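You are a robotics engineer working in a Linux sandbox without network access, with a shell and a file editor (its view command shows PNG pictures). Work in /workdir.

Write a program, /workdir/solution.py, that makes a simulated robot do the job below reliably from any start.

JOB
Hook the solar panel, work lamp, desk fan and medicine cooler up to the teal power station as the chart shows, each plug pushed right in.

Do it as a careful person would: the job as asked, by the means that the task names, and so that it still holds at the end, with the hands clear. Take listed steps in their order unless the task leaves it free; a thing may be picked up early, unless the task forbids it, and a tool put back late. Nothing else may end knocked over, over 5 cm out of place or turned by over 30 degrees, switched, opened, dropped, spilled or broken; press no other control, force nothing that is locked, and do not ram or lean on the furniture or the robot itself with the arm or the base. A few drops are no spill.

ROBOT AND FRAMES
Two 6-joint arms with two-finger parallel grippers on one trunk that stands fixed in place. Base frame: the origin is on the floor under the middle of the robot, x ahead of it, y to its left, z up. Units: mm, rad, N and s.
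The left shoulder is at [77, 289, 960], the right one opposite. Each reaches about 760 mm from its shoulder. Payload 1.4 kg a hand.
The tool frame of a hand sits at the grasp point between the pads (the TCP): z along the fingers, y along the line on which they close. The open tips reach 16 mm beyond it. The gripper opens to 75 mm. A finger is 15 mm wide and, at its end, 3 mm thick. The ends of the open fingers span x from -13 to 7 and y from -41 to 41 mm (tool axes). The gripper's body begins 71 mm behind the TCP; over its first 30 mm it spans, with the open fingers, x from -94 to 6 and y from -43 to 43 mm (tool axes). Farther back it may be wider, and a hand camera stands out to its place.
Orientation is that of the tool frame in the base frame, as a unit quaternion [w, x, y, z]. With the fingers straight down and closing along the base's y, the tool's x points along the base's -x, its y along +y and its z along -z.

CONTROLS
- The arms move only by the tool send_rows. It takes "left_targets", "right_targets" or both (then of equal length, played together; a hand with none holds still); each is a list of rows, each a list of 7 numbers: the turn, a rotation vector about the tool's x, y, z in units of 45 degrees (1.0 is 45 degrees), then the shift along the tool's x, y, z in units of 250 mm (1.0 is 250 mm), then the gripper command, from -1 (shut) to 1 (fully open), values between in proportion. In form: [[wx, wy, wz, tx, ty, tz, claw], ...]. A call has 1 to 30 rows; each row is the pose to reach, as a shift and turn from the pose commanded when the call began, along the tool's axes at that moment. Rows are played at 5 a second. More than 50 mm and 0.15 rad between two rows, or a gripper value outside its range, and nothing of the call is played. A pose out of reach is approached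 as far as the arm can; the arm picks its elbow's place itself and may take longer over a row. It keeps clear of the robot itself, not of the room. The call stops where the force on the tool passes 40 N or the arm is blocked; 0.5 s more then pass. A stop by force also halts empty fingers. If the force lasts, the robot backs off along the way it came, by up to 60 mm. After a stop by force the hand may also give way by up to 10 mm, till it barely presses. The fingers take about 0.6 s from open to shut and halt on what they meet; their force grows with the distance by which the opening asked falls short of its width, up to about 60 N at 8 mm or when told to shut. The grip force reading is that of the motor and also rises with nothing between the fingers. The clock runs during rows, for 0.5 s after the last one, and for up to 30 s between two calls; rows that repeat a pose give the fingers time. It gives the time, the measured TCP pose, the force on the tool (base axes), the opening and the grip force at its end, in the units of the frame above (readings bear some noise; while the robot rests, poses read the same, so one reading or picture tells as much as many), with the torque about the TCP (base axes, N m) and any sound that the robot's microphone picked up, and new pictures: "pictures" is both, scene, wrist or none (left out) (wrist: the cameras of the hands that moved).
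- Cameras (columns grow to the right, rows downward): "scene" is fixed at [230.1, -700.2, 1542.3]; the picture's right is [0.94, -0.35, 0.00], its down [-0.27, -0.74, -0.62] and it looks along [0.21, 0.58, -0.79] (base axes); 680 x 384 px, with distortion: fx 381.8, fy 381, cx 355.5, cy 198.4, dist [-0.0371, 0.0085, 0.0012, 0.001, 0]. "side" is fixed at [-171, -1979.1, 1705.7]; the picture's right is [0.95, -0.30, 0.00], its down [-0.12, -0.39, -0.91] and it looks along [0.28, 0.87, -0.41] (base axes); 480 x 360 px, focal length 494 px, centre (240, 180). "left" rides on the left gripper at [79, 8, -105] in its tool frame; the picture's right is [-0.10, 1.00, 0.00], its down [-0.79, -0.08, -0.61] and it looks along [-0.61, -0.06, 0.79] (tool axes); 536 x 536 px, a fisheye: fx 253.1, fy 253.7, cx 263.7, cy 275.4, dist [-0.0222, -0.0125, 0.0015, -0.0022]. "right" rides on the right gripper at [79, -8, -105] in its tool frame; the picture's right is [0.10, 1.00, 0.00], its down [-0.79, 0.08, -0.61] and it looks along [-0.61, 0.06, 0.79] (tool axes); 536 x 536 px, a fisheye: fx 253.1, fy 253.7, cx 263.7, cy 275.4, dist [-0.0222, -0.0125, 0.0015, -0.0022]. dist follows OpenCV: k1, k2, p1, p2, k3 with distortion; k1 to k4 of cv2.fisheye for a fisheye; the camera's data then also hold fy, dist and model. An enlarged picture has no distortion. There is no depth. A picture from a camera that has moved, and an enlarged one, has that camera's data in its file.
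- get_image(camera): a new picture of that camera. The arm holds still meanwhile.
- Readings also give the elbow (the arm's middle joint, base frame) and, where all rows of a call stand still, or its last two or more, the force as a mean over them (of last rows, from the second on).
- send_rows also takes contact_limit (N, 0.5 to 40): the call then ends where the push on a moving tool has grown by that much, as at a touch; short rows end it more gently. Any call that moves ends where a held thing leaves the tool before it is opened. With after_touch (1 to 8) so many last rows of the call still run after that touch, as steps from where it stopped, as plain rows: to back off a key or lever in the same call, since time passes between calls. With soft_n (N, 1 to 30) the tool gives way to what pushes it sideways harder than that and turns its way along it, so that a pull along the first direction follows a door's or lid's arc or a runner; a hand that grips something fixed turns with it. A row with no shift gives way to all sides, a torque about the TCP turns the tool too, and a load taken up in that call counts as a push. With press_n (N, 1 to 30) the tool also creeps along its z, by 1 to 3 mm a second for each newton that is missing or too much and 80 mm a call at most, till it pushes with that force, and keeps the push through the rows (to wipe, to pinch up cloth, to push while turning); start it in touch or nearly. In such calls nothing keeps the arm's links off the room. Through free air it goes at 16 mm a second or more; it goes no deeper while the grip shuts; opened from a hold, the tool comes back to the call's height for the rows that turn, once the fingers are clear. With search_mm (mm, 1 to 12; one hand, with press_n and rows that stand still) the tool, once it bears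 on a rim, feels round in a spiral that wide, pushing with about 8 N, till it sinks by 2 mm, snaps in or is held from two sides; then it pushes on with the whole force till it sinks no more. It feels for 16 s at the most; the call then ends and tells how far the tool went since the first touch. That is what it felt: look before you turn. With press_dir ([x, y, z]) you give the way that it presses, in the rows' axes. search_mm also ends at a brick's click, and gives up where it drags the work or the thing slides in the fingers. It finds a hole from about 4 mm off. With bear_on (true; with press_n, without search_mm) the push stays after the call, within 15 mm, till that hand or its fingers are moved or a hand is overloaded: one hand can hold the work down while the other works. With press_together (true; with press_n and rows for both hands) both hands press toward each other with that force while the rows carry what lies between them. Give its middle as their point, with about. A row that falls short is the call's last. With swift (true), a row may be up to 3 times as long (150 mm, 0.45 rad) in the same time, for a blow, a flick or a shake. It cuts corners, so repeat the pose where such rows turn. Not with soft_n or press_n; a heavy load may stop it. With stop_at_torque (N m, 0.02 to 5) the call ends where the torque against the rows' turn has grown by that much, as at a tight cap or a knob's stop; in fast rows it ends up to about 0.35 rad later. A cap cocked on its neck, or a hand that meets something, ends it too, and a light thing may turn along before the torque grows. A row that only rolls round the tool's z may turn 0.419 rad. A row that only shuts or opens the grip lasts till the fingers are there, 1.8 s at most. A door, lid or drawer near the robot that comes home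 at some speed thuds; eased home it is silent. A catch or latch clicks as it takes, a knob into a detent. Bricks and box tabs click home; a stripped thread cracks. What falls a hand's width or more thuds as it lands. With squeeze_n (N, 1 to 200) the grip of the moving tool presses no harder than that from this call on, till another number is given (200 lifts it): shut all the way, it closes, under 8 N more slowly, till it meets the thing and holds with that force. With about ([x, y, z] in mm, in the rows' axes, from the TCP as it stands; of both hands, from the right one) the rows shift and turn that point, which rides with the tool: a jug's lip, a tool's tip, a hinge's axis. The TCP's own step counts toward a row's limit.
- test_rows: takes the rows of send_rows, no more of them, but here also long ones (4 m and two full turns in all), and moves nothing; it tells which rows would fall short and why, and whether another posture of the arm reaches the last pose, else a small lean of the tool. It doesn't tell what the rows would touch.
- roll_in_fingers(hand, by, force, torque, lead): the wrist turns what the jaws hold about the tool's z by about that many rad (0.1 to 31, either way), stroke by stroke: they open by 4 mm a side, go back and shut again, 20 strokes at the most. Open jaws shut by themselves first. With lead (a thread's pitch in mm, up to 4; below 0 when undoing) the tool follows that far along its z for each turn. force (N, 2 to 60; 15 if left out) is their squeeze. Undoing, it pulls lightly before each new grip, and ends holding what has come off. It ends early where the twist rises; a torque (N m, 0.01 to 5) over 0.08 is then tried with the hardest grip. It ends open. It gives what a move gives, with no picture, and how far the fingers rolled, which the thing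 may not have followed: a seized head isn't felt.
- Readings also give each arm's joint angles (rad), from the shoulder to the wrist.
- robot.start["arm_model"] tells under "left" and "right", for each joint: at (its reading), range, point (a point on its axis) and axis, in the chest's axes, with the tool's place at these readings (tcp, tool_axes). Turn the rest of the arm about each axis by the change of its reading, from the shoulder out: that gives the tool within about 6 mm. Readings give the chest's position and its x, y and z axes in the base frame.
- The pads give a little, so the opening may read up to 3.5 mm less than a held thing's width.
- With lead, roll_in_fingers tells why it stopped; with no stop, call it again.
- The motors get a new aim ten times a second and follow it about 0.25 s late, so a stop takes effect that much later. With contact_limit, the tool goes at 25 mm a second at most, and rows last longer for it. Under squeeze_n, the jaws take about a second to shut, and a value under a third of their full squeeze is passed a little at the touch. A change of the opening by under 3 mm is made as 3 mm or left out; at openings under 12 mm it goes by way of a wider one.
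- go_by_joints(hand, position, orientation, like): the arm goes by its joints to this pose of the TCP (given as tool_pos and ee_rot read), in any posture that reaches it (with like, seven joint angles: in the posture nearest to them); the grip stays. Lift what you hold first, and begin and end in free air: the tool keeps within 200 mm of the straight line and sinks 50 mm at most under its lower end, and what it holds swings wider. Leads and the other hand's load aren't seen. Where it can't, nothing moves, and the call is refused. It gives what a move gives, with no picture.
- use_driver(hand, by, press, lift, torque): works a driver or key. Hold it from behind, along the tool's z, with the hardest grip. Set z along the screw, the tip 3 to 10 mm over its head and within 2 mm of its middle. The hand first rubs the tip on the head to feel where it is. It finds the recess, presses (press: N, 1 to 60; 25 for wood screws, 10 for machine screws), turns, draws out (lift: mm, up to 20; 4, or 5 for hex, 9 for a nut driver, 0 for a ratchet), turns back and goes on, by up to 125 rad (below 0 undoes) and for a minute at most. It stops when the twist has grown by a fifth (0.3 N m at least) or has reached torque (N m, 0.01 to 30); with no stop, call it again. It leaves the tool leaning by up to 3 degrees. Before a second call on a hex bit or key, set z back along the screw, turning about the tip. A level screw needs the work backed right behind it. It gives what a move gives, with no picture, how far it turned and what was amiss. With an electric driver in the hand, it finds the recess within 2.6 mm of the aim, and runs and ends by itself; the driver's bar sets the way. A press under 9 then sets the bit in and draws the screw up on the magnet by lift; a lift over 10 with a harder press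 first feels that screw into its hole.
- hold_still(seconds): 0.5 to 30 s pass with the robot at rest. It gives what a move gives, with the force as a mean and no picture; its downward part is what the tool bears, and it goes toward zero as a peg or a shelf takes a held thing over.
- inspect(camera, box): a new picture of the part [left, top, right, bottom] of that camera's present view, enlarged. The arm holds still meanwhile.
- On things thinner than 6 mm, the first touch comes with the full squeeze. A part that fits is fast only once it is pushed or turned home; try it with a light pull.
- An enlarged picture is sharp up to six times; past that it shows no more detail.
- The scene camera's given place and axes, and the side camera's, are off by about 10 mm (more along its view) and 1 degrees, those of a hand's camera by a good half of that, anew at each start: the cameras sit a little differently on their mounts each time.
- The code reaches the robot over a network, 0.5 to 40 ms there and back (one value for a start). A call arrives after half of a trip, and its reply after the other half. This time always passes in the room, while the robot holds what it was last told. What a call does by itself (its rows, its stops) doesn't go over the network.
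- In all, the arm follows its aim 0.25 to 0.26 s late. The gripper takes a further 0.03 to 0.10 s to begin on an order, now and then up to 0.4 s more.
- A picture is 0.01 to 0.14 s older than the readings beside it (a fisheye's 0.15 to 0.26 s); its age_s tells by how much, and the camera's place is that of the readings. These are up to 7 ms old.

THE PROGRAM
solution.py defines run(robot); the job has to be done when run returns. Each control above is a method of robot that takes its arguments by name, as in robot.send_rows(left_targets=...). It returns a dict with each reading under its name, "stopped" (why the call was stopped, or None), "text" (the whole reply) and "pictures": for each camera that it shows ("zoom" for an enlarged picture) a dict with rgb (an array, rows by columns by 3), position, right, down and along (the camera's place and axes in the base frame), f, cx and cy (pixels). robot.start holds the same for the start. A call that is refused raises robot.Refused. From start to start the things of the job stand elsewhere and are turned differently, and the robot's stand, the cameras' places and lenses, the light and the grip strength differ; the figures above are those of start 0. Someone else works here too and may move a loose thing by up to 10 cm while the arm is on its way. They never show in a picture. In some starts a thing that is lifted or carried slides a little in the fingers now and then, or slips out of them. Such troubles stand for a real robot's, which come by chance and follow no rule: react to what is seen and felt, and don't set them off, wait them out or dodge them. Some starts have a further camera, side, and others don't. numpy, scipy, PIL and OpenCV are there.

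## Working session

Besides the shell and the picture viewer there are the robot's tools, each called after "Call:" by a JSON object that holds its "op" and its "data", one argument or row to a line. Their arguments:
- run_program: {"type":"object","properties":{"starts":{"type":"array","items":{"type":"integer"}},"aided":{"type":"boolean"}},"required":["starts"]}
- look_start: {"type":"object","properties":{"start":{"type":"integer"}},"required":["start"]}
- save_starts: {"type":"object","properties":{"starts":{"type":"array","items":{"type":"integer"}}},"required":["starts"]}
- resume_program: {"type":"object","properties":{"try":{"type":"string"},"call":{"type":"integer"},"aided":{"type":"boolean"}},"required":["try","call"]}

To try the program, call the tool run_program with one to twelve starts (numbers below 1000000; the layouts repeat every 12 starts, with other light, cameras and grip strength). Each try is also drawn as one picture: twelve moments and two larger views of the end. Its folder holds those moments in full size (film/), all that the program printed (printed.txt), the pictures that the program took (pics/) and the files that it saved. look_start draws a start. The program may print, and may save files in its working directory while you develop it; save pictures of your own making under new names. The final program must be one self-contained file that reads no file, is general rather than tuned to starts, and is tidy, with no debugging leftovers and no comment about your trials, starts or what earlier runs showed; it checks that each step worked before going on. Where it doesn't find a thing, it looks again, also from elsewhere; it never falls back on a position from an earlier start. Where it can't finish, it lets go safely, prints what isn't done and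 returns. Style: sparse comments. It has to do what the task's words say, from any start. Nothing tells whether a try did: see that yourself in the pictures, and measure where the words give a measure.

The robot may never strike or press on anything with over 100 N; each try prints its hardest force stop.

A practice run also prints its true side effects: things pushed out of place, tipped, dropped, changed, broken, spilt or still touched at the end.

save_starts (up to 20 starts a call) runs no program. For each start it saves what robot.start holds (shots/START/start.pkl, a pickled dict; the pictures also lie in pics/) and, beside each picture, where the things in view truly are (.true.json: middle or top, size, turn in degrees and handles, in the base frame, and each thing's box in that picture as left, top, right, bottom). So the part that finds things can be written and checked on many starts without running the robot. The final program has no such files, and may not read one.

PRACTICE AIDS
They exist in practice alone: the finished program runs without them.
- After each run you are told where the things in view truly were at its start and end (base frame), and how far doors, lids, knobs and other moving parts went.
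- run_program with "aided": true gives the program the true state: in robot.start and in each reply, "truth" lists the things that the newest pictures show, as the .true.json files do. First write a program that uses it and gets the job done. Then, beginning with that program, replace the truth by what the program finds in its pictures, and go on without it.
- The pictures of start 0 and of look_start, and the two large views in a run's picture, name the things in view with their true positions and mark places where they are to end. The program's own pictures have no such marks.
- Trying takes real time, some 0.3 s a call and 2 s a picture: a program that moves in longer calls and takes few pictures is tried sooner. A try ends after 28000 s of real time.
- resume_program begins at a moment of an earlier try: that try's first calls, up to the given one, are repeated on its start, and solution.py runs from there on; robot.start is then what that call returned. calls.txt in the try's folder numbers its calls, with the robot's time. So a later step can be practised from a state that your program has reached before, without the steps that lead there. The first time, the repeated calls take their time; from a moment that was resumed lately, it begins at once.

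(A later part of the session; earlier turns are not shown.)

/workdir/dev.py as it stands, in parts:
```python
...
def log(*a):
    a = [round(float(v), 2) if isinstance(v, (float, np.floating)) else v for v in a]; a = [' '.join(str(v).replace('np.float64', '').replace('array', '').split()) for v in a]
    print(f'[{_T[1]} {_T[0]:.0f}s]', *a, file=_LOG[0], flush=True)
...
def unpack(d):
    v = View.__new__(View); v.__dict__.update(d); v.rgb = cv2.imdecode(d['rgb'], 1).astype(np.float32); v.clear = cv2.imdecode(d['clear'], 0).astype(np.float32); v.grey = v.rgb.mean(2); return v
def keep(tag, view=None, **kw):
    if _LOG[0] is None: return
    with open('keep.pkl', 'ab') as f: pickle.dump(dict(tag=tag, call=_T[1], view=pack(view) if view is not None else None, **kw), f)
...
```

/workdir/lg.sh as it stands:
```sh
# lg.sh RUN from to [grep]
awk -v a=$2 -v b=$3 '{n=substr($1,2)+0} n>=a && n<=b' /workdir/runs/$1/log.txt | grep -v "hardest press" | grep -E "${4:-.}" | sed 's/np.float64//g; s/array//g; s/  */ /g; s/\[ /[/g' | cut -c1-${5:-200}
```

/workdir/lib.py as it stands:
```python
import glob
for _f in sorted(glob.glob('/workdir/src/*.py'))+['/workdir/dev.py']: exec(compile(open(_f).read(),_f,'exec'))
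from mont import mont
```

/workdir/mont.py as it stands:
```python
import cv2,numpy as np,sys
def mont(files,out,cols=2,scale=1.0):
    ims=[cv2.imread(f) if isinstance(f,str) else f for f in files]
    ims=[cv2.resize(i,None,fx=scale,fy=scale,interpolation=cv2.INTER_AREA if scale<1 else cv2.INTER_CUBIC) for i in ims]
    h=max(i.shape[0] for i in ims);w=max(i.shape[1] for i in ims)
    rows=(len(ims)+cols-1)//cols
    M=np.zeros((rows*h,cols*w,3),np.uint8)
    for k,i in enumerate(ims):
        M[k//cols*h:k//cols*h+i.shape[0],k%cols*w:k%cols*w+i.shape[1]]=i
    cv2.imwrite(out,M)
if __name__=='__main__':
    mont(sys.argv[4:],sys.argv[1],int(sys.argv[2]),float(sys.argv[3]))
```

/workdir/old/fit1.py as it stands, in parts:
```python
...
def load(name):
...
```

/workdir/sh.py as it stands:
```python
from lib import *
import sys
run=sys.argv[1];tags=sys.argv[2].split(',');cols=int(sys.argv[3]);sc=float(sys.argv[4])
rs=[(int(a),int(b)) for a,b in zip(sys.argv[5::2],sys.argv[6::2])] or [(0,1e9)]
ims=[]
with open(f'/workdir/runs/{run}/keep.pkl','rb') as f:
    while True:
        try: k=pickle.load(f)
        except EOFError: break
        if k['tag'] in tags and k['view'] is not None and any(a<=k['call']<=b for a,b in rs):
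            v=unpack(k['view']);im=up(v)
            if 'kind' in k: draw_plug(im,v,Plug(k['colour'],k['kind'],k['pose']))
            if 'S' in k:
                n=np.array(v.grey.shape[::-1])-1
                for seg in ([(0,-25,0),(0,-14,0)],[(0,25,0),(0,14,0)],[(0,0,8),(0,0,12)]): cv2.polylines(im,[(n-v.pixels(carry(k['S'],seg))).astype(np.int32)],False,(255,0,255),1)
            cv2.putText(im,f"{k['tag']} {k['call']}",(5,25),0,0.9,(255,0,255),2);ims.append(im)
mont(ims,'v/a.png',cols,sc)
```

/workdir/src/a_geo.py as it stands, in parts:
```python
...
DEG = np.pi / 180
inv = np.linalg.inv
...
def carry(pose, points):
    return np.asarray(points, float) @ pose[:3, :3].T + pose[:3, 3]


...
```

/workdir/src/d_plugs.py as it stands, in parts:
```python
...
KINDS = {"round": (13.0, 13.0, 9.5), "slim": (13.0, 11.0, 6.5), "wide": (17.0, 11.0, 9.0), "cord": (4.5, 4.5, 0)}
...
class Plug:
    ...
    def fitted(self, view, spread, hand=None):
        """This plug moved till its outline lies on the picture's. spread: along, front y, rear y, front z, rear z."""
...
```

Call:
{"op": "run_program", "data": {
  "starts": [36,37,38,39,40,41,42,43,44,45,46,47]
}}

```text
start 36: the program ran to its end; ended at 1150 s after 573 calls; force stops 0; side effects: none; picture: runs/033_start36/film.png
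truly, at the start (base frame, mm): yellow lead middle [366.0, -251.0, 744.0]; yellow round plug middle [376.0, -63.0, 748.0], turned -3.0 degrees; yellow round plug middle [356.0, -440.0, 748.0], turned 177.0 degrees; white lead middle [448.0, -234.0, 744.0]; white slim plug middle [435.0, -47.0, 747.0], turned 4.0 degrees; white wide plug middle [460.0, -423.0, 747.0], turned -176.0 degrees; blue lead middle [433.0, 201.0, 744.0]; blue wide plug middle [418.0, 389.0, 747.0], turned 5.0 degrees; blue slim plug middle [448.0, 14.0, 747.0], turned -176.0 degrees; red lead middle [332.0, 199.0, 744.0]; red round plug middle [331.0, 388.0, 748.0], turned 0.0 degrees; red round plug middle [332.0, 10.0, 748.0], turned -180.0 degrees; desk fan middle [586.0, -214.0, 827.0], turned -89.0 degrees; work lamp middle [596.0, 151.0, 814.0], turned -98.0 degrees; teal power station middle [611.0, -28.0, 819.0], turned -91.0 degrees; medicine cooler middle [600.0, -353.0, 804.0], turned -90.0 degrees
truly, at the end (base frame, mm): yellow lead middle [444.0, 189.0, 758.0]; yellow round plug middle [531.0, 271.0, 780.0], turned -89.0 degrees; yellow round plug middle [534.0, 49.0, 780.0], turned -92.0 degrees; white lead middle [438.0, 124.0, 760.0]; white slim plug middle [525.0, 161.0, 779.0], turned -99.0 degrees; white wide plug middle [532.0, -1.0, 780.0], turned -91.0 degrees; blue lead middle [430.0, -93.0, 760.0]; blue wide plug middle [530.0, -51.0, 780.0], turned -92.0 degrees; blue slim plug middle [515.0, -215.0, 779.0], turned -89.0 degrees; red lead middle [441.0, -184.0, 760.0]; red round plug middle [530.0, -101.0, 780.0], turned -91.0 degrees; red round plug middle [500.0, -333.0, 780.0], turned -90.0 degrees; gauze box middle [410.0, -585.0, 759.0], turned 3.0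 degrees; medicine cooler middle [600.0, -353.0, 804.0], turned -90.0 degrees; solar panel middle [631.0, 302.0, 883.0], turned -90.0 degrees; desk fan middle [586.0, -214.0, 827.0], turned -89.0 degrees
left: []

start 37: the program ran to its end; ended at 1158 s after 570 calls; force stops 0; side effects: none; picture: runs/033_start37/film.png
truly, at the start (base frame, mm): yellow lead middle [350.0, -252.0, 744.0]; yellow round plug middle [351.0, -63.0, 748.0], turned 0.0 degrees; yellow round plug middle [349.0, -441.0, 748.0], turned 180.0 degrees; white lead middle [425.0, -243.0, 744.0]; white slim plug middle [428.0, -56.0, 747.0], turned -1.0 degrees; white wide plug middle [422.0, -432.0, 747.0], turned 179.0 degrees; blue lead middle [421.0, 198.0, 744.0]; blue wide plug middle [418.0, 387.0, 747.0], turned 1.0 degrees; blue slim plug middle [424.0, 11.0, 747.0], turned -179.0 degrees; red lead middle [353.0, 196.0, 744.0]; red round plug middle [355.0, 385.0, 748.0], turned -1.0 degrees; red round plug middle [350.0, 7.0, 748.0], turned 179.0 degrees; desk fan middle [592.0, -212.0, 827.0], turned -86.0 degrees; teal power station middle [579.0, -30.0, 819.0], turned -90.0 degrees; medicine cooler middle [598.0, -370.0, 804.0], turned -92.0 degrees; work lamp middle [613.0, 138.0, 814.0], turned -90.0 degrees
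truly, at the end (base frame, mm): yellow lead middle [431.0, 192.0, 760.0]; yellow round plug middle [535.0, 275.0, 780.0], turned -92.0 degrees; yellow round plug middle [499.0, 44.0, 780.0], turned -90.0 degrees; white lead middle [431.0, 116.0, 760.0]; white slim plug middle [542.0, 139.0, 779.0], turned -92.0 degrees; white wide plug middle [499.0, -6.0, 780.0], turned -90.0 degrees; blue lead middle [440.0, -151.0, 771.0]; blue wide plug middle [499.0, -56.0, 780.0], turned -90.0 degrees; blue slim plug middle [521.0, -216.0, 780.0], turned -87.0 degrees; red lead middle [430.0, -201.0, 759.0]; red round plug middle [500.0, -106.0, 779.0], turned -89.0 degrees; red round plug middle [499.0, -347.0, 780.0], turned -92.0 degrees; gauze box middle [410.0, -585.0, 759.0], turned 3.0 degrees; medicine cooler middle [598.0, -370.0, 804.0], turned -92.0 degrees; solar panel middle [637.0, 301.0, 883.0], turned -93.0 degrees; penlight box middle [405.0, -665.0, 757.0], turned 1.0 degrees
left: []

start 38: the program ran to its end; ended at 1106 s after 554 calls; force stops 0; side effects: none; picture: runs/033_start38/film.png
truly, at the start (base frame, mm): yellow lead middle [346.0, -223.0, 744.0]; yellow round plug middle [337.0, -34.0, 748.0], turned 3.0 degrees; yellow round plug middle [355.0, -412.0, 748.0], turned -177.0 degrees; white lead middle [462.0, -173.0, 744.0]; white slim plug middle [457.0, 14.0, 747.0], turned 2.0 degrees; white wide plug middle [468.0, -362.0, 747.0], turned -178.0 degrees; blue lead middle [413.0, 206.0, 744.0]; blue wide plug middle [417.0, 395.0, 747.0], turned -1.0 degrees; blue slim plug middle [409.0, 18.0, 747.0], turned 179.0 degrees; red lead middle [393.0, 143.0, 746.0]; red round plug middle [450.0, 317.0, 748.0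], turned -7.0 degrees; red round plug middle [402.0, -58.0, 748.0], turned 173.0 degrees; desk fan middle [570.0, -210.0, 827.0], turned -90.0 degrees; teal power station middle [601.0, -24.0, 819.0], turned -96.0 degrees; medicine cooler middle [600.0, -353.0, 804.0], turned -90.0 degrees; solar panel middle [639.0, 307.0, 883.0], turned -89.0 degrees
truly, at the end (base frame, mm): yellow lead middle [448.0, 204.0, 760.0]; yellow round plug middle [539.0, 276.0, 780.0], turned -90.0 degrees; yellow round plug middle [529.0, 59.0, 780.0], turned -96.0 degrees; white lead middle [448.0, 135.0, 760.0]; white slim plug middle [551.0, 164.0, 780.0], turned -90.0 degrees; white wide plug middle [524.0, 9.0, 780.0], turned -96.0 degrees; blue lead middle [452.0, -164.0, 766.0]; blue wide plug middle [519.0, -41.0, 780.0], turned -96.0 degrees; blue slim plug middle [498.0, -210.0, 781.0], turned -91.0 degrees; red lead middle [444.0, -190.0, 764.0]; red round plug middle [513.0, -91.0, 780.0], turned -95.0 degrees; red round plug middle [500.0, -333.0, 780.0], turned -92.0 degrees; gauze box middle [410.0, -585.0, 759.0], turned 3.0 degrees; medicine cooler middle [600.0, -353.0, 804.0], turned -90.0 degrees; desk fan middle [570.0, -210.0, 827.0], turned -90.0 degrees; penlight box middle [405.0, -665.0, 757.0], turned 1.0 degrees
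left: []

start 39: the program ran to its end; ended at 1403 s after 691 calls; force stops 0; side effects: none; picture: runs/033_start39/film.png
truly, at the start (base frame, mm): yellow lead middle [377.0, -285.0, 744.0]; yellow round plug middle [402.0, -98.0, 748.0], turned -7.0 degrees; yellow round plug middle [353.0, -473.0, 748.0], turned 172.0 degrees; white lead middle [444.0, -301.0, 744.0]; white slim plug middle [438.0, -114.0, 747.0], turned 2.0 degrees; white wide plug middle [449.0, -490.0, 747.0], turned -178.0 degrees; blue lead middle [446.0, 141.0, 744.0]; blue wide plug middle [439.0, 330.0, 747.0], turned 2.0 degrees; blue slim plug middle [452.0, -47.0, 747.0], turned -178.0 degrees; red lead middle [350.0, 143.0, 744.0]; red round plug middle [359.0, 332.0, 748.0], turned -3.0 degrees; red round plug middle [341.0, -46.0, 748.0], turned 177.0 degrees; work lamp middle [570.0, 103.0, 814.0], turned -90.0 degrees; desk fan middle [579.0, -260.0, 827.0], turned -89.0 degrees; teal power station middle [599.0, -74.0, 819.0], turned -95.0 degrees; solar panel middle [610.0, 250.0, 883.0], turned -95.0 degrees
truly, at the end (base frame, mm): yellow lead middle [429.0, 149.0, 761.0]; yellow round plug middle [506.0, 228.0, 780.0], turned -95.0 degrees; yellow round plug middle [527.0, 8.0, 780.0], turned -96.0 degrees; white lead middle [416.0, 71.0, 760.0]; white slim plug middle [499.0, 103.0, 780.0], turned -90.0 degrees; white wide plug middle [522.0, -42.0, 780.0], turned -95.0 degrees; blue lead middle [422.0, -135.0, 760.0]; blue wide plug middle [518.0, -92.0, 780.0], turned -95.0 degrees; blue slim plug middle [508.0, -261.0, 780.0], turned -89.0 degrees; red lead middle [431.0, -227.0, 759.0]; red round plug middle [513.0, -142.0, 779.0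], turned -94.0 degrees; red round plug middle [507.0, -381.0, 780.0], turned -97.0 degrees; medicine cooler middle [603.0, -412.0, 804.0], turned -96.0 degrees; desk fan middle [579.0, -260.0, 827.0], turned -89.0 degrees; gauze box middle [410.0, -635.0, 759.0], turned 3.0 degrees; solar panel middle [610.0, 250.0, 883.0], turned -95.0 degrees
left: []

start 40: the program ran to its end; ended at 1231 s after 623 calls; force stops 0; side effects: none; picture: runs/033_start40/film.png
truly, at the start (base frame, mm): yellow lead middle [391.0, -158.0, 748.0]; yellow round plug middle [410.0, 29.0, 748.0], turned -5.0 degrees; yellow round plug middle [381.0, -349.0, 748.0], turned 179.0 degrees; white lead middle [380.0, -249.0, 744.0]; white slim plug middle [395.0, -65.0, 747.0], turned -6.0 degrees; white wide plug middle [374.0, -438.0, 747.0], turned 177.0 degrees; blue lead middle [347.0, 93.0, 744.0]; blue wide plug middle [340.0, 284.0, 747.0], turned 1.0 degrees; blue slim plug middle [347.0, -94.0, 747.0], turned 179.0 degrees; red lead middle [383.0, 170.0, 746.0]; red round plug middle [405.0, 354.0, 748.0], turned -8.0 degrees; red round plug middle [349.0, -8.0, 748.0], turned 165.0 degrees; desk fan middle [560.0, -202.0, 827.0], turned -98.0 degrees; work lamp middle [533.0, 157.0, 814.0], turned -88.0 degrees; teal power station middle [542.0, -14.0, 819.0], turned -88.0 degrees; medicine cooler middle [584.0, -356.0, 804.0], turned -93.0 degrees
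truly, at the end (base frame, mm): yellow lead middle [405.0, 200.0, 759.0]; yellow round plug middle [523.0, 273.0, 780.0], turned -80.0 degrees; yellow round plug middle [459.0, 59.0, 780.0], turned -89.0 degrees; white lead middle [355.0, 93.0, 758.0]; white slim plug middle [463.0, 154.0, 780.0], turned -87.0 degrees; white wide plug middle [461.0, 9.0, 780.0], turned -88.0 degrees; blue lead middle [382.0, -79.0, 763.0]; blue wide plug middle [463.0, -41.0, 780.0], turned -88.0 degrees; blue slim plug middle [490.0, -192.0, 780.0], turned -97.0 degrees; red lead middle [390.0, -186.0, 761.0]; red round plug middle [465.0, -91.0, 780.0], turned -88.0 degrees; red round plug middle [486.0, -331.0, 780.0], turned -93.0 degrees; gauze box middle [360.0, -585.0, 759.0], turned 3.0 degrees; medicine cooler middle [584.0, -356.0, 804.0], turned -93.0 degrees; solar panel middle [618.0, 320.0, 883.0], turned -80.0 degrees; address label middle [540.0, -620.0, 815.0], turned -90.0 degrees
left: []

start 41: the program ran to its end; ended at 1223 s after 614 calls; force stops 0; side effects: none; picture: runs/033_start41/film.png
truly, at the start (base frame, mm): yellow lead middle [361.0, -301.0, 744.0]; yellow round plug middle [370.0, -112.0, 748.0], turned -3.0 degrees; yellow round plug middle [352.0, -490.0, 748.0], turned 177.0 degrees; white lead middle [437.0, -241.0, 744.0]; white slim plug middle [459.0, -55.0, 747.0], turned -7.0 degrees; white wide plug middle [415.0, -429.0, 747.0], turned 173.0 degrees; blue lead middle [424.0, 129.0, 744.0]; blue wide plug middle [424.0, 318.0, 747.0], turned 0.0 degrees; blue slim plug middle [424.0, -59.0, 747.0], turned 180.0 degrees; red lead middle [365.0, 139.0, 744.0]; red round plug middle [338.0, 326.0, 748.0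], turned 8.0 degrees; red round plug middle [392.0, -48.0, 748.0], turned -172.0 degrees; desk fan middle [579.0, -262.0, 827.0], turned -91.0 degrees; teal power station middle [579.0, -78.0, 819.0], turned -88.0 degrees; work lamp middle [585.0, 94.0, 814.0], turned -94.0 degrees; medicine cooler middle [615.0, -415.0, 804.0], turned -91.0 degrees
truly, at the end (base frame, mm): yellow lead middle [421.0, 140.0, 760.0]; yellow round plug middle [517.0, 227.0, 780.0], turned -94.0 degrees; yellow round plug middle [497.0, -6.0, 780.0], turned -88.0 degrees; white lead middle [416.0, 68.0, 759.0]; white slim plug middle [513.0, 100.0, 779.0], turned -97.0 degrees; white wide plug middle [498.0, -56.0, 780.0], turned -89.0 degrees; blue lead middle [444.0, -212.0, 768.0]; blue wide plug middle [501.0, -106.0, 780.0], turned -88.0 degrees; blue slim plug middle [508.0, -260.0, 780.0], turned -92.0 degrees; red lead middle [440.0, -249.0, 758.0]; red round plug middle [503.0, -156.0, 780.0], turned -87.0 degrees; red round plug middle [516.0, -394.0, 780.0], turned -91.0 degrees; gauze box middle [410.0, -635.0, 759.0], turned 3.0 degrees; desk fan middle [579.0, -262.0, 827.0], turned -91.0 degrees; medicine cooler middle [615.0, -415.0, 804.0], turned -91.0 degrees; solar panel middle [619.0, 250.0, 883.0], turned -94.0 degrees
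left: []

start 42: the program ran to its end; ended at 1343 s after 675 calls; force stops 0; side effects: none; picture: runs/033_start42/film.png
truly, at the start (base frame, mm): yellow lead middle [391.0, -354.0, 744.0]; yellow round plug middle [389.0, -165.0, 748.0], turned 1.0 degrees; yellow round plug middle [393.0, -543.0, 748.0], turned -179.0 degrees; white lead middle [461.0, -351.0, 744.0]; white slim plug middle [468.0, -163.0, 747.0], turned -2.0 degrees; white wide plug middle [454.0, -540.0, 747.0], turned 178.0 degrees; blue lead middle [436.0, 98.0, 744.0]; blue wide plug middle [426.0, 287.0, 747.0], turned 3.0 degrees; blue slim plug middle [445.0, -89.0, 747.0], turned -177.0 degrees; red lead middle [336.0, 98.0, 744.0]; red round plug middle [338.0, 287.0, 748.0], turned 0.0 degrees; red round plug middle [335.0, -91.0, 748.0], turned 180.0 degrees; desk fan middle [611.0, -307.0, 827.0], turned -93.0 degrees; medicine cooler middle [635.0, -456.0, 804.0], turned -89.0 degrees; work lamp middle [585.0, 44.0, 814.0], turned -96.0 degrees; teal power station middle [580.0, -125.0, 819.0], turned -90.0 degrees
truly, at the end (base frame, mm): yellow lead middle [412.0, 83.0, 759.0]; yellow round plug middle [507.0, 161.0, 780.0], turned -85.0 degrees; yellow round plug middle [501.0, -50.0, 780.0], turned -90.0 degrees; white lead middle [418.0, 23.0, 761.0]; white slim plug middle [515.0, 51.0, 780.0], turned -96.0 degrees; white wide plug middle [500.0, -100.0, 780.0], turned -91.0 degrees; blue lead middle [454.0, -252.0, 771.0]; blue wide plug middle [501.0, -150.0, 780.0], turned -90.0 degrees; blue slim plug middle [540.0, -303.0, 780.0], turned -94.0 degrees; red lead middle [450.0, -298.0, 755.0]; red round plug middle [500.0, -200.0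, 779.0], turned -89.0 degrees; red round plug middle [535.0, -438.0, 780.0], turned -89.0 degrees; desk fan middle [611.0, -307.0, 827.0], turned -93.0 degrees; medicine cooler middle [635.0, -456.0, 804.0], turned -89.0 degrees; gauze box middle [410.0, -685.0, 759.0], turned 3.0 degrees; solar panel middle [605.0, 201.0, 883.0], turned -84.0 degrees
left: []

start 43: the program ran to its end; ended at 1147 s after 578 calls; force stops 0; side effects: none; picture: runs/033_start43/film.png
truly, at the start (base frame, mm): yellow lead middle [303.0, -356.0, 744.0]; yellow round plug middle [304.0, -167.0, 748.0], turned 0.0 degrees; yellow round plug middle [302.0, -546.0, 748.0], turned 180.0 degrees; white lead middle [402.0, -330.0, 744.0]; white slim plug middle [410.0, -143.0, 747.0], turned -2.0 degrees; white wide plug middle [395.0, -519.0, 747.0], turned 178.0 degrees; blue lead middle [367.0, 91.0, 744.0]; blue wide plug middle [363.0, 280.0, 747.0], turned 1.0 degrees; blue slim plug middle [370.0, -96.0, 747.0], turned -179.0 degrees; red lead middle [319.0, 59.0, 744.0]; red round plug middle [302.0, 247.0, 748.0], turned 5.0 degrees; red round plug middle [336.0, -130.0, 748.0], turned -175.0 degrees; desk fan middle [520.0, -310.0, 827.0], turned -90.0 degrees; teal power station middle [550.0, -130.0, 819.0], turned -88.0 degrees; work lamp middle [520.0, 53.0, 814.0], turned -90.0 degrees; medicine cooler middle [580.0, -457.0, 804.0], turned -83.0 degrees
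truly, at the end (base frame, mm): yellow lead middle [392.0, 85.0, 759.0]; yellow round plug middle [491.0, 170.0, 780.0], turned -93.0 degrees; yellow round plug middle [468.0, -58.0, 780.0], turned -88.0 degrees; white lead middle [365.0, 8.0, 760.0]; white slim plug middle [449.0, 53.0, 780.0], turned -90.0 degrees; white wide plug middle [469.0, -108.0, 780.0], turned -88.0 degrees; blue lead middle [368.0, -192.0, 760.0]; blue wide plug middle [471.0, -159.0, 780.0], turned -88.0 degrees; blue slim plug middle [449.0, -310.0, 779.0], turned -89.0 degrees; red lead middle [390.0, -307.0, 761.0]; red round plug middle [474.0, -209.0, 780.0], turned -87.0 degrees; red round plug middle [477.0, -449.0, 780.0], turned -83.0 degrees; desk fan middle [520.0, -310.0, 827.0], turned -90.0 degrees; medicine cooler middle [580.0, -457.0, 804.0], turned -83.0 degrees; gauze box middle [360.0, -685.0, 759.0], turned 3.0 degrees; solar panel middle [593.0, 195.0, 883.0], turned -93.0 degrees
left: []

start 44: the program ran to its end; ended at 1129 s after 562 calls; force stops 0; side effects: none; picture: runs/033_start44/film.png
truly, at the start (base frame, mm): yellow lead middle [314.0, -253.0, 744.0]; yellow round plug middle [289.0, -65.0, 748.0], turned 8.0 degrees; yellow round plug middle [339.0, -440.0, 748.0], turned -172.0 degrees; white lead middle [393.0, -231.0, 744.0]; white slim plug middle [398.0, -43.0, 747.0], turned -2.0 degrees; white wide plug middle [387.0, -419.0, 747.0], turned 178.0 degrees; blue lead middle [374.0, 203.0, 744.0]; blue wide plug middle [383.0, 392.0, 747.0], turned -3.0 degrees; blue slim plug middle [364.0, 16.0, 747.0], turned 177.0 degrees; red lead middle [292.0, 189.0, 744.0]; red round plug middle [294.0, 378.0, 748.0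], turned -1.0 degrees; red round plug middle [290.0, 0.0, 748.0], turned 179.0 degrees; desk fan middle [569.0, -222.0, 827.0], turned -98.0 degrees; teal power station middle [527.0, -31.0, 819.0], turned -88.0 degrees; work lamp middle [540.0, 145.0, 814.0], turned -91.0 degrees; medicine cooler middle [578.0, -374.0, 804.0], turned -95.0 degrees
truly, at the end (base frame, mm): yellow lead middle [368.0, 184.0, 758.0]; yellow round plug middle [465.0, 268.0, 780.0], turned -91.0 degrees; yellow round plug middle [445.0, 43.0, 779.0], turned -90.0 degrees; white lead middle [366.0, 114.0, 760.0]; white slim plug middle [469.0, 146.0, 780.0], turned -91.0 degrees; white wide plug middle [446.0, -7.0, 780.0], turned -89.0 degrees; blue lead middle [406.0, -155.0, 773.0]; blue wide plug middle [447.0, -58.0, 780.0], turned -89.0 degrees; blue slim plug middle [498.0, -212.0, 781.0], turned -98.0 degrees; red lead middle [394.0, -203.0, 757.0]; red round plug middle [448.0, -108.0, 779.0], turned -88.0 degrees; red round plug middle [479.0, -344.0, 780.0], turned -95.0 degrees; gauze box middle [360.0, -585.0, 759.0], turned 3.0 degrees; medicine cooler middle [578.0, -374.0, 804.0], turned -95.0 degrees; solar panel middle [567.0, 297.0, 883.0], turned -91.0 degrees; desk fan middle [569.0, -222.0, 827.0], turned -98.0 degrees
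left: []

start 45: the program ran to its end; ended at 1181 s after 589 calls; force stops 0; side effects: none; picture: runs/033_start45/film.png
truly, at the start (base frame, mm): yellow lead middle [347.0, -347.0, 744.0]; yellow round plug middle [345.0, -158.0, 748.0], turned 1.0 degrees; yellow round plug middle [350.0, -537.0, 748.0], turned -179.0 degrees; white lead middle [414.0, -344.0, 744.0]; white slim plug middle [411.0, -156.0, 747.0], turned 1.0 degrees; white wide plug middle [417.0, -533.0, 747.0], turned -179.0 degrees; blue lead middle [466.0, 102.0, 744.0]; blue wide plug middle [468.0, 291.0, 747.0], turned -1.0 degrees; blue slim plug middle [464.0, -86.0, 747.0], turned 179.0 degrees; red lead middle [387.0, 102.0, 744.0]; red round plug middle [380.0, 291.0, 748.0], turned 2.0 degrees; red round plug middle [393.0, -87.0, 748.0], turned -178.0 degrees; desk fan middle [564.0, -309.0, 827.0], turned -89.0 degrees; teal power station middle [616.0, -126.0, 819.0], turned -90.0 degrees; work lamp middle [607.0, 52.0, 814.0], turned -95.0 degrees; medicine cooler middle [600.0, -453.0, 804.0], turned -90.0 degrees
truly, at the end (base frame, mm): yellow lead middle [444.0, 80.0, 759.0]; yellow round plug middle [537.0, 161.0, 779.0], turned -73.0 degrees; yellow round plug middle [537.0, -51.0, 780.0], turned -91.0 degrees; white lead middle [445.0, 22.0, 760.0]; white slim plug middle [536.0, 58.0, 780.0], turned -95.0 degrees; white wide plug middle [536.0, -101.0, 780.0], turned -91.0 degrees; blue lead middle [424.0, -186.0, 760.0]; blue wide plug middle [536.0, -151.0, 780.0], turned -90.0 degrees; blue slim plug middle [493.0, -310.0, 780.0], turned -89.0 degrees; red lead middle [437.0, -283.0, 760.0]; red round plug middle [536.0, -201.0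, 780.0], turned -90.0 degrees; red round plug middle [501.0, -433.0, 780.0], turned -90.0 degrees; desk fan middle [564.0, -309.0, 827.0], turned -89.0 degrees; medicine cooler middle [600.0, -453.0, 804.0], turned -90.0 degrees; gauze box middle [410.0, -685.0, 759.0], turned 3.0 degrees; solar panel middle [625.0, 219.0, 883.0], turned -73.0 degrees
left: []

start 46: the program ran to its end; ended at 1176 s after 583 calls; force stops 0; side effects: none; picture: runs/033_start46/film.png
truly, at the start (base frame, mm): yellow lead middle [345.0, -177.0, 744.0]; yellow round plug middle [337.0, 12.0, 748.0], turned 3.0 degrees; yellow round plug middle [355.0, -366.0, 748.0], turned -177.0 degrees; white lead middle [449.0, -189.0, 744.0]; white slim plug middle [439.0, -1.0, 747.0], turned 3.0 degrees; white wide plug middle [460.0, -377.0, 747.0], turned -177.0 degrees; blue lead middle [449.0, 247.0, 744.0]; blue wide plug middle [459.0, 436.0, 747.0], turned -3.0 degrees; blue slim plug middle [439.0, 60.0, 747.0], turned 177.0 degrees; red lead middle [368.0, 194.0, 744.0]; red round plug middle [355.0, 382.0, 748.0], turned 4.0 degrees; red round plug middle [381.0, 5.0, 748.0], turned -176.0 degrees; desk fan middle [586.0, -154.0, 827.0], turned -89.0 degrees; work lamp middle [570.0, 203.0, 814.0], turned -90.0 degrees; teal power station middle [588.0, 31.0, 819.0], turned -86.0 degrees; medicine cooler middle [611.0, -310.0, 804.0], turned -91.0 degrees
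truly, at the end (base frame, mm): yellow lead middle [414.0, 241.0, 760.0]; yellow round plug middle [500.0, 335.0, 780.0], turned -89.0 degrees; yellow round plug middle [503.0, 100.0, 780.0], turned -86.0 degrees; white lead middle [407.0, 162.0, 759.0]; white slim plug middle [499.0, 203.0, 780.0], turned -90.0 degrees; white wide plug middle [507.0, 50.0, 780.0], turned -86.0 degrees; blue lead middle [416.0, -44.0, 760.0]; blue wide plug middle [511.0, 0.0, 780.0], turned -86.0 degrees; blue slim plug middle [515.0, -156.0, 779.0], turned -88.0 degrees; red lead middle [428.0, -141.0, 760.0]; red round plug middle [515.0, -50.0, 780.0], turned -85.0 degrees; red round plug middle [512.0, -288.0, 779.0], turned -91.0 degrees; gauze box middle [410.0, -535.0, 759.0], turned 3.0 degrees; solar panel middle [602.0, 367.0, 883.0], turned -89.0 degrees; penlight box middle [405.0, -615.0, 757.0], turned 1.0 degrees; medicine cooler middle [611.0, -310.0, 804.0], turned -91.0 degrees
left: []

start 47: the program ran to its end; ended at 2558 s after 1288 calls; force stops 0; side effects: none; picture: runs/033_start47/film.png
truly, at the start (base frame, mm): yellow lead middle [316.0, -352.0, 744.0]; yellow round plug middle [346.0, -166.0, 748.0], turned -9.0 degrees; yellow round plug middle [286.0, -539.0, 748.0], turned 171.0 degrees; white lead middle [395.0, -331.0, 744.0]; white slim plug middle [405.0, -144.0, 747.0], turned -3.0 degrees; white wide plug middle [384.0, -520.0, 747.0], turned 177.0 degrees; blue lead middle [367.0, 90.0, 744.0]; blue wide plug middle [371.0, 279.0, 747.0], turned -1.0 degrees; blue slim plug middle [362.0, -98.0, 747.0], turned 179.0 degrees; red lead middle [329.0, 97.0, 744.0]; red round plug middle [327.0, 286.0, 748.0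], turned 0.0 degrees; red round plug middle [330.0, -92.0, 748.0], turned -180.0 degrees; desk fan middle [520.0, -310.0, 827.0], turned -90.0 degrees; solar panel middle [567.0, 205.0, 883.0], turned -89.0 degrees; teal power station middle [530.0, -125.0, 819.0], turned -90.0 degrees; medicine cooler middle [556.0, -454.0, 804.0], turned -95.0 degrees
truly, at the end (base frame, mm): yellow lead middle [370.0, 91.0, 759.0]; yellow round plug middle [466.0, 173.0, 780.0], turned -89.0 degrees; yellow round plug middle [451.0, -50.0, 780.0], turned -91.0 degrees; white lead middle [357.0, 19.0, 760.0]; white slim plug middle [449.0, 53.0, 780.0], turned -90.0 degrees; white wide plug middle [450.0, -100.0, 780.0], turned -90.0 degrees; blue lead middle [382.0, -279.0, 756.0]; blue wide plug middle [450.0, -151.0, 780.0], turned -88.0 degrees; blue slim plug middle [397.0, -420.0, 749.0], turned 48.0 degrees; red lead middle [383.0, -282.0, 759.0]; red round plug middle [450.0, -200.0, 779.0], turned -89.0 degrees; red round plug middle [458.0, -425.0, 780.0], turned -95.0 degrees; desk fan middle [520.0, -310.0, 827.0], turned -90.0 degrees; medicine cooler middle [557.0, -454.0, 804.0], turned -95.0 degrees; solar panel middle [567.0, 205.0, 883.0], turned -89.0 degrees; gauze box middle [359.0, -690.0, 759.0], turned 4.0 degrees
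left: ['FAN 5 V']
```

```bash
cd /workdir && cp -r src old/src033 && python3 sm.py 033
```

```text
033_start36 62:mv-y 86:SOLAROUT/L.^19r5 152:SOLARIN/L.15 193:mv-r 215:12VIN/R.19 260:12VOUT/R.15 299:mv-w 324:LAMP5V/L.17 369:mv-b! 388:USB1/L..17 446:mv-b 471:HELD 471:FAN5V/R.15 514:USB2/R.15 END 1150s 28min
033_start37 62:mv-y 86:SOLAROUT/L.^19r5 151:SOLARIN/L.15 191:mv-r 215:12VIN/R.15 257:12VOUT/R.19r5 303:mv-w 329:LAMP5V/L.17 374:mv-b! 396:USB1/L.17 439:HELD 439:mv-b 463:FAN5V/R.15 508:USB2/R.15 END 1158s 27min
033_start38 62:mv-y 86:SOLAROUT/L.^19r5 149:SOLARIN/L.15 188:mv-r 211:12VIN/R.^19r5 276:12VOUT/R.15 316:mv-w 340:LAMP5V/L.15 382:USB1/L.15 423:mv-b 448:FAN5V/R.17 494:USB2/R.17 END 1106s 27min
033_start39 62:mv-y 88:HELD 88:SOLAROUT/L.17 134:mv-y <<148 thing is in the way beside the yellow lead>> 150:mv-y <<167 thing is in the way beside the yellow lead>> 169:HELD 169:TUG 191:HELD 191:mv-y <<206 thing is in the way beside the yellow lead>> 208:mv-y 229:SOLARIN/L.12 270:mv-r 293:12VIN/R.^21r6 358:12VOUT/R.^23r7 427:mv-w 452:LAMP5V/R.17 499:HELD 499:mv-b! 522:USB1/L.15 562:HELD 562:HELD 562:HELD 562:mv-b 588:FAN5V/R.15 630:HELD 630:USB2/R.15 END 1403s 31min
033_start40 62:mv-y 85:HELD 85:SOLAROUT/L.^19r5 151:mv-y 172:HELD 172:SOLARIN/L.19 216:HELD 216:mv-r 241:HELD 241:12VIN/R.15 287:HELD 287:mv-r 309:HELD 309:12VOUT/R.19 352:mv-w 376:LAMP5V/L.12 419:USB1/L.17 465:HELD 465:mv-b 490:FAN5V/R..17 555:USB2/R.21r5 END 1231s 30min
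033_start41 62:mv-y 85:SOLAROUT/L.^23r7 155:mv-y 175:SOLARIN/L.^19r5 236:mv-r 259:12VIN/R.19 306:12VOUT/R.15 348:HELD 348:mv-w 373:LAMP5V/L.15 419:mv-b! 439:USB1/L.15 479:HELD 479:mv-b 504:HELD 504:FAN5V/R.17 548:HELD 548:USB2/R.19r5 END 1223s 28min
033_start42 62:mv-y 86:SOLAROUT/L.^^17 170:HELD 170:SOLARIN/L.17 216:mv-r 240:12VIN/R.15 281:12VOUT/R.^23r6 348:mv-w 374:LAMP5V/R.15 422:mv-b! 442:USB1/R.19r5 487:mv-b 512:FAN5V/R <<539 blue plug has turned in the fingers>> 542:mv-b 566:FAN5V/R.17 614:USB2/R.17 END 1343s 31min
033_start43 62:mv-y 86:SOLAROUT/L.^19r5 158:SOLARIN/L.15 197:mv-r 219:12VIN/R.17 262:12VOUT/R.^19r5 323:mv-w 348:LAMP5V/L.15 392:mv-b! 411:USB1/L.15 452:mv-b 475:FAN5V/R.15 518:USB2/R.17 END 1147s 27min
033_start44 62:mv-y 86:SOLAROUT/L.15 130:SOLARIN/L.17 174:mv-r 197:12VIN/R.^21r5 262:12VOUT/R.15 303:mv-w 327:LAMP5V/L.15 369:mv-b! 390:USB1/L.17 434:mv-b 457:FAN5V/R.17 503:USB2/R.15 END 1129s 27min
033_start45 62:mv-y 88:SOLAROUT/L.15 130:SOLARIN/L.15 169:mv-r 193:12VIN/R.15 235:12VOUT/R.17 277:mv-w 301:LAMP5V/L.15 346:mv-b! 366:mv-w 386:USB1/R.19 431:mv-b 456:HELD 456:FAN5V/R..17 520:USB2/R.23r7 END 1181s 27min
033_start46 62:mv-y 88:SOLAROUT/L.^17 149:mv-y 170:SOLARIN/L.17 213:mv-r 236:12VIN/R.19 284:12VOUT/R.15 327:mv-w 351:LAMP5V/L.17 394:mv-b! 415:USB1/L.17 457:mv-b 480:FAN5V/R.15 523:USB2/R.15 END 1176s 27min
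033_start47 62:mv-y (83 "right hand out of reach, approached as far as the arm can: row ) <<84 right arm was out of reach>> (87 "right hand out of reach, approached as far as the arm can: row ) 88:mv-y 114:mv-y 140:SOLAROUT/L.^17 202:SOLARIN/L.17 243:mv-r 267:12VIN/R.^^9 347:12VOUT/R.15 386:mv-w 410:mv-w 433:LAMP5V/R.12 479:mv-b! 502:USB1/R.15 540:mv-b 564:FAN5V/R.. <<627 blue plug has turned in the fingers>> 630:FAN5V/R 630:SQUARE 630:SQUARE 630:SQUARE. <<683 blue plug has turned in the fingers>> 686:mv-b 686:TIP 708:FAN5V/R 735:HELD 735:mv-b 735:TIP 760:FAN5V/R 787:mv-b 787:TIP 809:FAN5V/R 836:mv-b 836:TIP 858:FAN5V/R 886:mv-b 886:TIP 909:mv-b 932:HELD 932:USB2/R.17 995:FAN5V/R 1019:mv-b 1019:TIP 1040:FAN5V/R 1065:mv-b 1065:TIP 1085:FAN5V/R 1111:mv-b 1111:TIP 1111:HELD 1132:FAN5V/R 1157:mv-b 1157:TIP 1178:FAN5V/R 1204:mv-b 1204:TIP 1225:FAN5V/R 1251:mv-b 1251:TIP END 2558s 53min
```

```bash
cd /workdir && grep -h "HELD UP" runs/033*/log.txt | awk '{$1="";$2="";print}' | head -8; bash lg.sh 033_start47 62 140 "examine|down|MOVE|REPLY|grip|area" 260; bash lg.sh 033_start47 580 686 "examine|measure|sight|follow|landed|push|rock|drawn|grip|flat|SQUARE|TROUBLE" 130; python3 sh.py 033_start47 own,plug 6 0.5 590 700
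```

```text
  HELD UP [ 0. 0.02 -0.04 0.03 0.01 0.01]
  HELD UP [ 0. 0.02 -0.04 0.03 0. 0.01]
  HELD UP [ 0. 0.02 -0.04 0.02 0. 0.01]
  HELD UP [ 0. 0.03 -0.04 0.02 0.01 0.01]
  HELD UP [ 0.01 0.02 -0.04 0.02 0.01 0.01]
  HELD UP [ 0.01 0.03 -0.04 0.02 0.01 0.01]
  HELD UP [ 0.01 0.04 -0.07 0.04 0.01 0.01]
  HELD UP [ 0.01 0.04 -0.07 0.04 0.01 0.01]
[74 127s] examine yellow [278. -542.] 1.0 -> [277.46 -542.18 748.52] -100 1.0 [('round', (1.02))] 
[76 131s] examine yellow [340. -168.] 0.98 -> [339.69 -169.07 748.5 ] 81 1.0 [('round', (1.0))] 
[76 131s] MOVE yellow round 
[80 143s] down [-0.58 0.4 -0.7 ] [-0.06 0.11 -0.13]
[81 145s] grip 11.5 [-0.42 -0.39 -0.74]
[83 152s] REPLY send_rows ["right hand out of reach, approached as far as the arm can: row 1 (row 1: the arm would meet the robot's body; short by 6.0 mm and 0.0 rad)"]
[87 158s] REPLY send_rows ["right hand out of reach, approached as far as the arm can: row 2 (row 2: the arm would meet the robot's body; short by 8.0 mm and 0.0 rad)"]
[102 188s] examine yellow [258. -148.] 1.0 -> [257.57 -147.49 748.54] -71 1.0 [('round', (1.01))] crowded 
[105 194s] examine yellow [280. 240.] 0.96 -> [279.75 239.48 748.55] 67 0.96 [('round', (0.99))] 
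[105 194s] MOVE yellow round 
[109 207s] down [1.2 -1.76 -0.01] [-0.39 0.45 -0. ]
[110 208s] grip 11.5 [-1.2 -0.27 0.05]
[128 242s] examine yellow [340. -162.] 0.99 -> [338.06 -161.13 748.55] -74 0.96 [('round', (1.0))] 
[131 248s] examine yellow [278. 234.] 0.98 -> [278.65 234.1 748.53] 92 0.99 [('round', (1.0))] 
[131 248s] MOVE yellow round 
[135 261s] down [0.8 0.2 -0.34] [0.01 -0.14 0.34]
[136 263s] grip 11.5 [-0.47 0.83 -0.64]
[582 1179s] measure FAN 5 V [454.96 -314.21 777. ] [-1.17 -1.31 -0.5 ] -0.4 0.87
[587 1192s] flat [0.62 -1.18 1.47] [0.23 0.28 0.18] [-0.21 0.45 8.14] 12.6
[588 1193s] grip 12.2 [-1.44 -0.47 1.47]
[591 1203s] sight 0.8 [0.19 0.2 -0.39 -0. 0.57 -0.01]
[591 1203s] follow 1.07 -1.14 0.92
[593 1205s] sight 0.65 [-0.25 0.57 0.42 0. -11.02 0.85]
[593 1205s] follow -2.22 -0.13 0.95
[595 1211s] landed (0, 0.3) [1.24 0.09 0.65] [-0. 0.29 0.18] tilt 37.03 clear 1.08
[596 1213s] push 6 [0.99 -0.55 0.69] [-4.59 0.14 -0.24] 
[597 1214s] push 9 [0.72 -0.85 0.66] [-7.24 0.05 0.09] 
[598 1217s] rock 9 [0.68 -0.52 -0.31] [-9.39 0.54 1.98] 
[599 1218s] push 12 [0.52 -0.69 -0.49] [-11.8 0.23 1.92] 
[600 1220s] rock 12 [0.46 -0.53 -0.88] [-12.04 0.54 4.16] 
[601 1222s] push 15 [0.41 -0.63 -1.01] [-14.06 0.22 4.87] 
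[604 1227s] drawn [-13.04 0.21 -2.57]
[606 1229s] sight 0.63 [-0.12 0.2 -0.01 -0. 1.28 0.48]
[606 1229s] follow 1.93 1.25 0.96
[610 1236s] sight 0.79 [0.72 -0.35 -0.41 -0. 9.65 -0.49]
[610 1236s] follow -1.57 -0.32 0.92
[614 1247s] landed (0, 1.2) [2.17 2.16 1.61] [0.29 0.04 0.52] tilt 47.16 clear 4.63
[615 1248s] push 6 [1.43 0.6 1.47] [-4.66 -0.37 0.16] 
[616 1250s] push 9 [1.33 0.34 1.36] [-6.82 -0.28 0.56] 
[617 1253s] rock 9 [1.19 0.36 1.22] [-7.73 0.59 -0.53] 
[618 1254s] push 12 [1.19 0.01 1.01] [-9.66 0.36 1.36] 
[619 1256s] rock 12 [1.35 -0.13 -0.6 ] [-8.88 0.13 -0.42] 
[620 1257s] push 15 [1.09 -0. -0.89] [-10.43 0.38 2.16] 
[623 1263s] drawn [-13.95 0.41 -4.45]
[625 1264s] sight 0.65 [-0.24 0.5 0.4 -0. -11.07 0.79]
[625 1264s] follow 1.72 -0.35 0.92
[627 1267s] sight 0.57 [-0.06 0.36 0.62 0. -7.82 0.78]
[627 1267s] follow 0.26 0.34 0.9
[627 1267s] TROUBLE the blue plug has turned in the fingers
[644 1298s] examine blue [360. -100.] 0.97 -> [360.22 -97.81 747.48] 86 1.0 [('wide', (0.98)), ('slim', (0.69))] 
[646 1302s] examine blue [372. -330.] 0.85 -> [370.06 -327.29 747.4 ] 1 0.85 [('wide', (0.83)), ('slim', (0.66))] 
[650 1308s] measure FAN 5 V [455.98 -313.71 776.71] [1.01 -0.7 0.07] -0.19 0.84
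[655 1318s] flat [-3.93 0.67 -1.35] [-0.21 0.75 0.29] [1.24 0.17 6.23] 16.6
[656 1320s] SQUARE 15.5
[659 1324s] SQUARE 15.5
[662 1328s] SQUARE 15.5
[665 1338s] grip 12.6 [-5.62 0.32 -1.8 ]
[667 1340s] sight 0.79 [0. 0.46 4.64 -0. -3.4 -0.24]
[667 1340s] follow 0.42 -0.83 0.88
[670 1346s] sight 0.74 [0.13 0.1 -0.06 0. 0.62 -0.27]
[670 1346s] follow 2.01 0.12 0.96
[672 1351s] landed (0, 0.3) [1.76 0.89 0.68] [0.09 -0.01 0.15] tilt 43.11 clear 10.53
[673 1353s] push 6 [7.9 0.22 5.05] [-3.12 -0.13 -0.19] 
[674 1355s] push 9 [7.97 -0.01 4.82] [-10.05 0.16 1.8 ] 
[675 1357s] rock 9 [8. 0.34 5.02] [-7.64 -0.09 -0.42] 
[676 1358s] push 12 [7.83 -0.03 4.86] [-10.23 -0.03 1.03] 
[677 1361s] rock 12 [7.75 -0.53 3.76] [-10.09 0.24 1.05] 
[678 1362s] push 15 [7.83 -0.25 3.49] [-11.51 0.53 3.7 ] 
[681 1367s] drawn [-13.5 0.32 -4.49]
[683 1369s] sight 0.61 [-0.14 0.36 0.43 -0. -12.78 0.34]
[683 1369s] follow -1.94 0.11 0.95
[683 1369s] TROUBLE the blue plug has turned in the fingers
```

View /workdir/v/a.png

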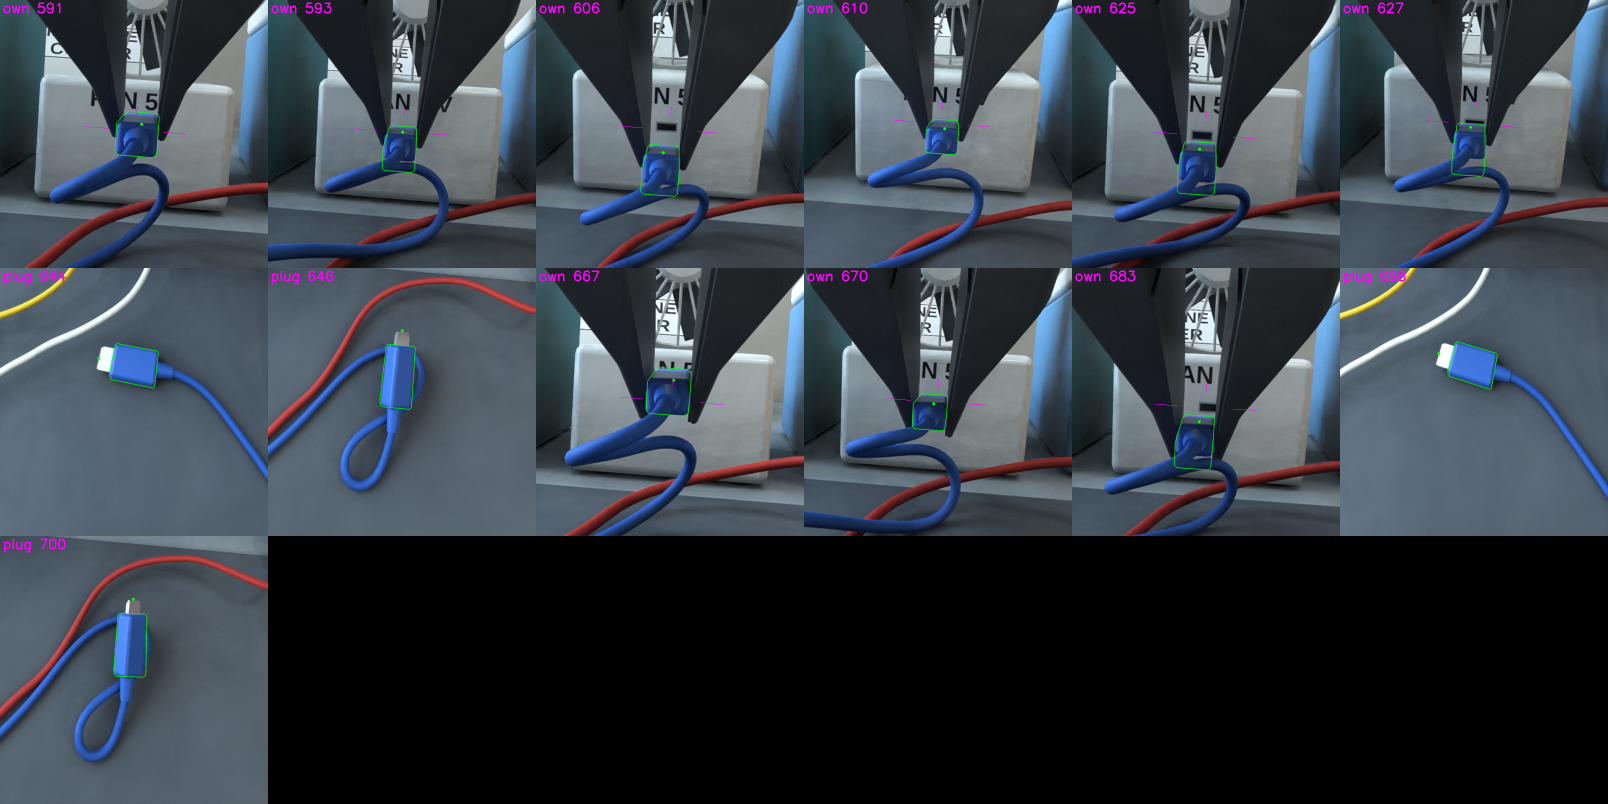

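```bash
cd /workdir && cat > t16.py <<'EOF'
from lib import *
import sys
from multiprocessing import Pool
def one(run):
    out=[];last=None;held=None
    with open(f'runs/{run}/keep.pkl','rb') as f:
        while True:
            try: k=pickle.load(f)
            except EOFError: break
            if k['tag']=='face': held=None
            if k['tag']!='own': continue
            log_=[l for l in open(f'runs/{run}/log.txt') if l.startswith(f"[{k['call']} ")]
            if not any('sight' in l for l in log_): continue
            v=unpack(k['view']);hand=k['hand'];first=held is None
            if first: held=held0=k['held']
            g=Plug(k['colour'],k['kind'],hand@held)
            t=g.fitted(v,[0.8,0.4,0.4,1,1],hand);w=g.fitted(v,[0.8,0.4,0.4,3,5],hand)
            pick=w if w.score>t.score+0.04 else t
            d=lambda p:(carry(inv(hand@held0)@p,[KINDS[k['kind']][2],0,0])[2],np.arcsin((inv(hand@held0)@p)[2,0])/DEG)
            out.append(dict(run=run,call=k['call'],first=first,t=(t.score,*d(t.pose)),w=(w.score,*d(w.pose)),old=d(k['pose']),wide=pick is w,tp=t.pose,wp=w.pose,colour=k['colour'],kind=k['kind']))
            held=inv(hand)@pick.pose
    return out
if __name__=='__main__':
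    cv2.setNumThreads(1)
    runs=[d[5:] for d in sorted(glob.glob('runs/028_*')+glob.glob('runs/033_*')+['runs/022_start0'])]
    with Pool(2) as p: res=sum(p.map(one,runs),[])
    pickle.dump(res,open('v/fits.pkl','wb'));print(len(res),sum(r['wide'] for r in res))
    for r in res:
        if r['wide'] or abs(r['t'][2]-r['w'][2])>3 or r['t'][0]<0.6: print(r['run'],r['call'],r['colour'],'first'*r['first'],np.array(r['t']),np.array(r['w']),'WIDE'*int(r['wide']))
    d=np.array([np.array(r['t'])-r['w'] for r in res]);print(np.percentile(d,[5,25,50,75,95],axis=0).T)
EOF
OMP_NUM_THREADS=1 timeout 560 python3 t16.py | cut -c1-110
```

```text
421 3
028_start28 489 white first [0.58 1.66 6.68] [ 0.84 -2.39  0.13] WIDE
028_start29 433 white first [ 0.66  0.52 -1.24] [ 0.54 -1.92 -6.9 ] 
028_start31 223 red  [0.89 0.39 0.59] [ 0.89 -4.65 -7.26] 
028_start32 608 blue first [ 0.78 -0.29 -0.56] [ 0.81 -3.21 -5.56] 
028_start32 611 blue  [ 0.8  -0.34 -0.56] [ 0.81 -3.58 -5.92] 
033_start42 466 white first [ 0.64  0.   -0.13] [0.58 2.11 3.11] 
033_start42 468 white  [ 0.68 -0.35 -0.73] [0.59 1.6  2.69] 
033_start42 539 blue first [ 0.85  1.63 10.53] [ 0.85  2.54 13.54] 
033_start44 355 white first [0.57 0.26 0.27] [ 0.69 -0.48 -4.76] WIDE
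033_start47 593 blue  [ 0.78 -0.56 -0.78] [ 0.65  1.17 10.39] 
033_start47 606 blue  [ 0.75 -0.53 -0.52] [0.64 0.93 9.09] 
033_start47 625 blue  [ 0.8  -0.59 -0.39] [ 0.64  1.09 10.76] 
033_start47 667 blue first [ 0.54 -0.92 -6.71] [0.79 5.02 3.4 ] WIDE
033_start47 683 blue  [0.76 4.87 3.22] [ 0.61  6.7  15.68] 
[[-0.   -0.    0.    0.    0.  ]
 [-0.23 -0.01  0.01  0.04  0.23]
 [-0.47 -0.08 -0.01  0.04  0.19]]
```

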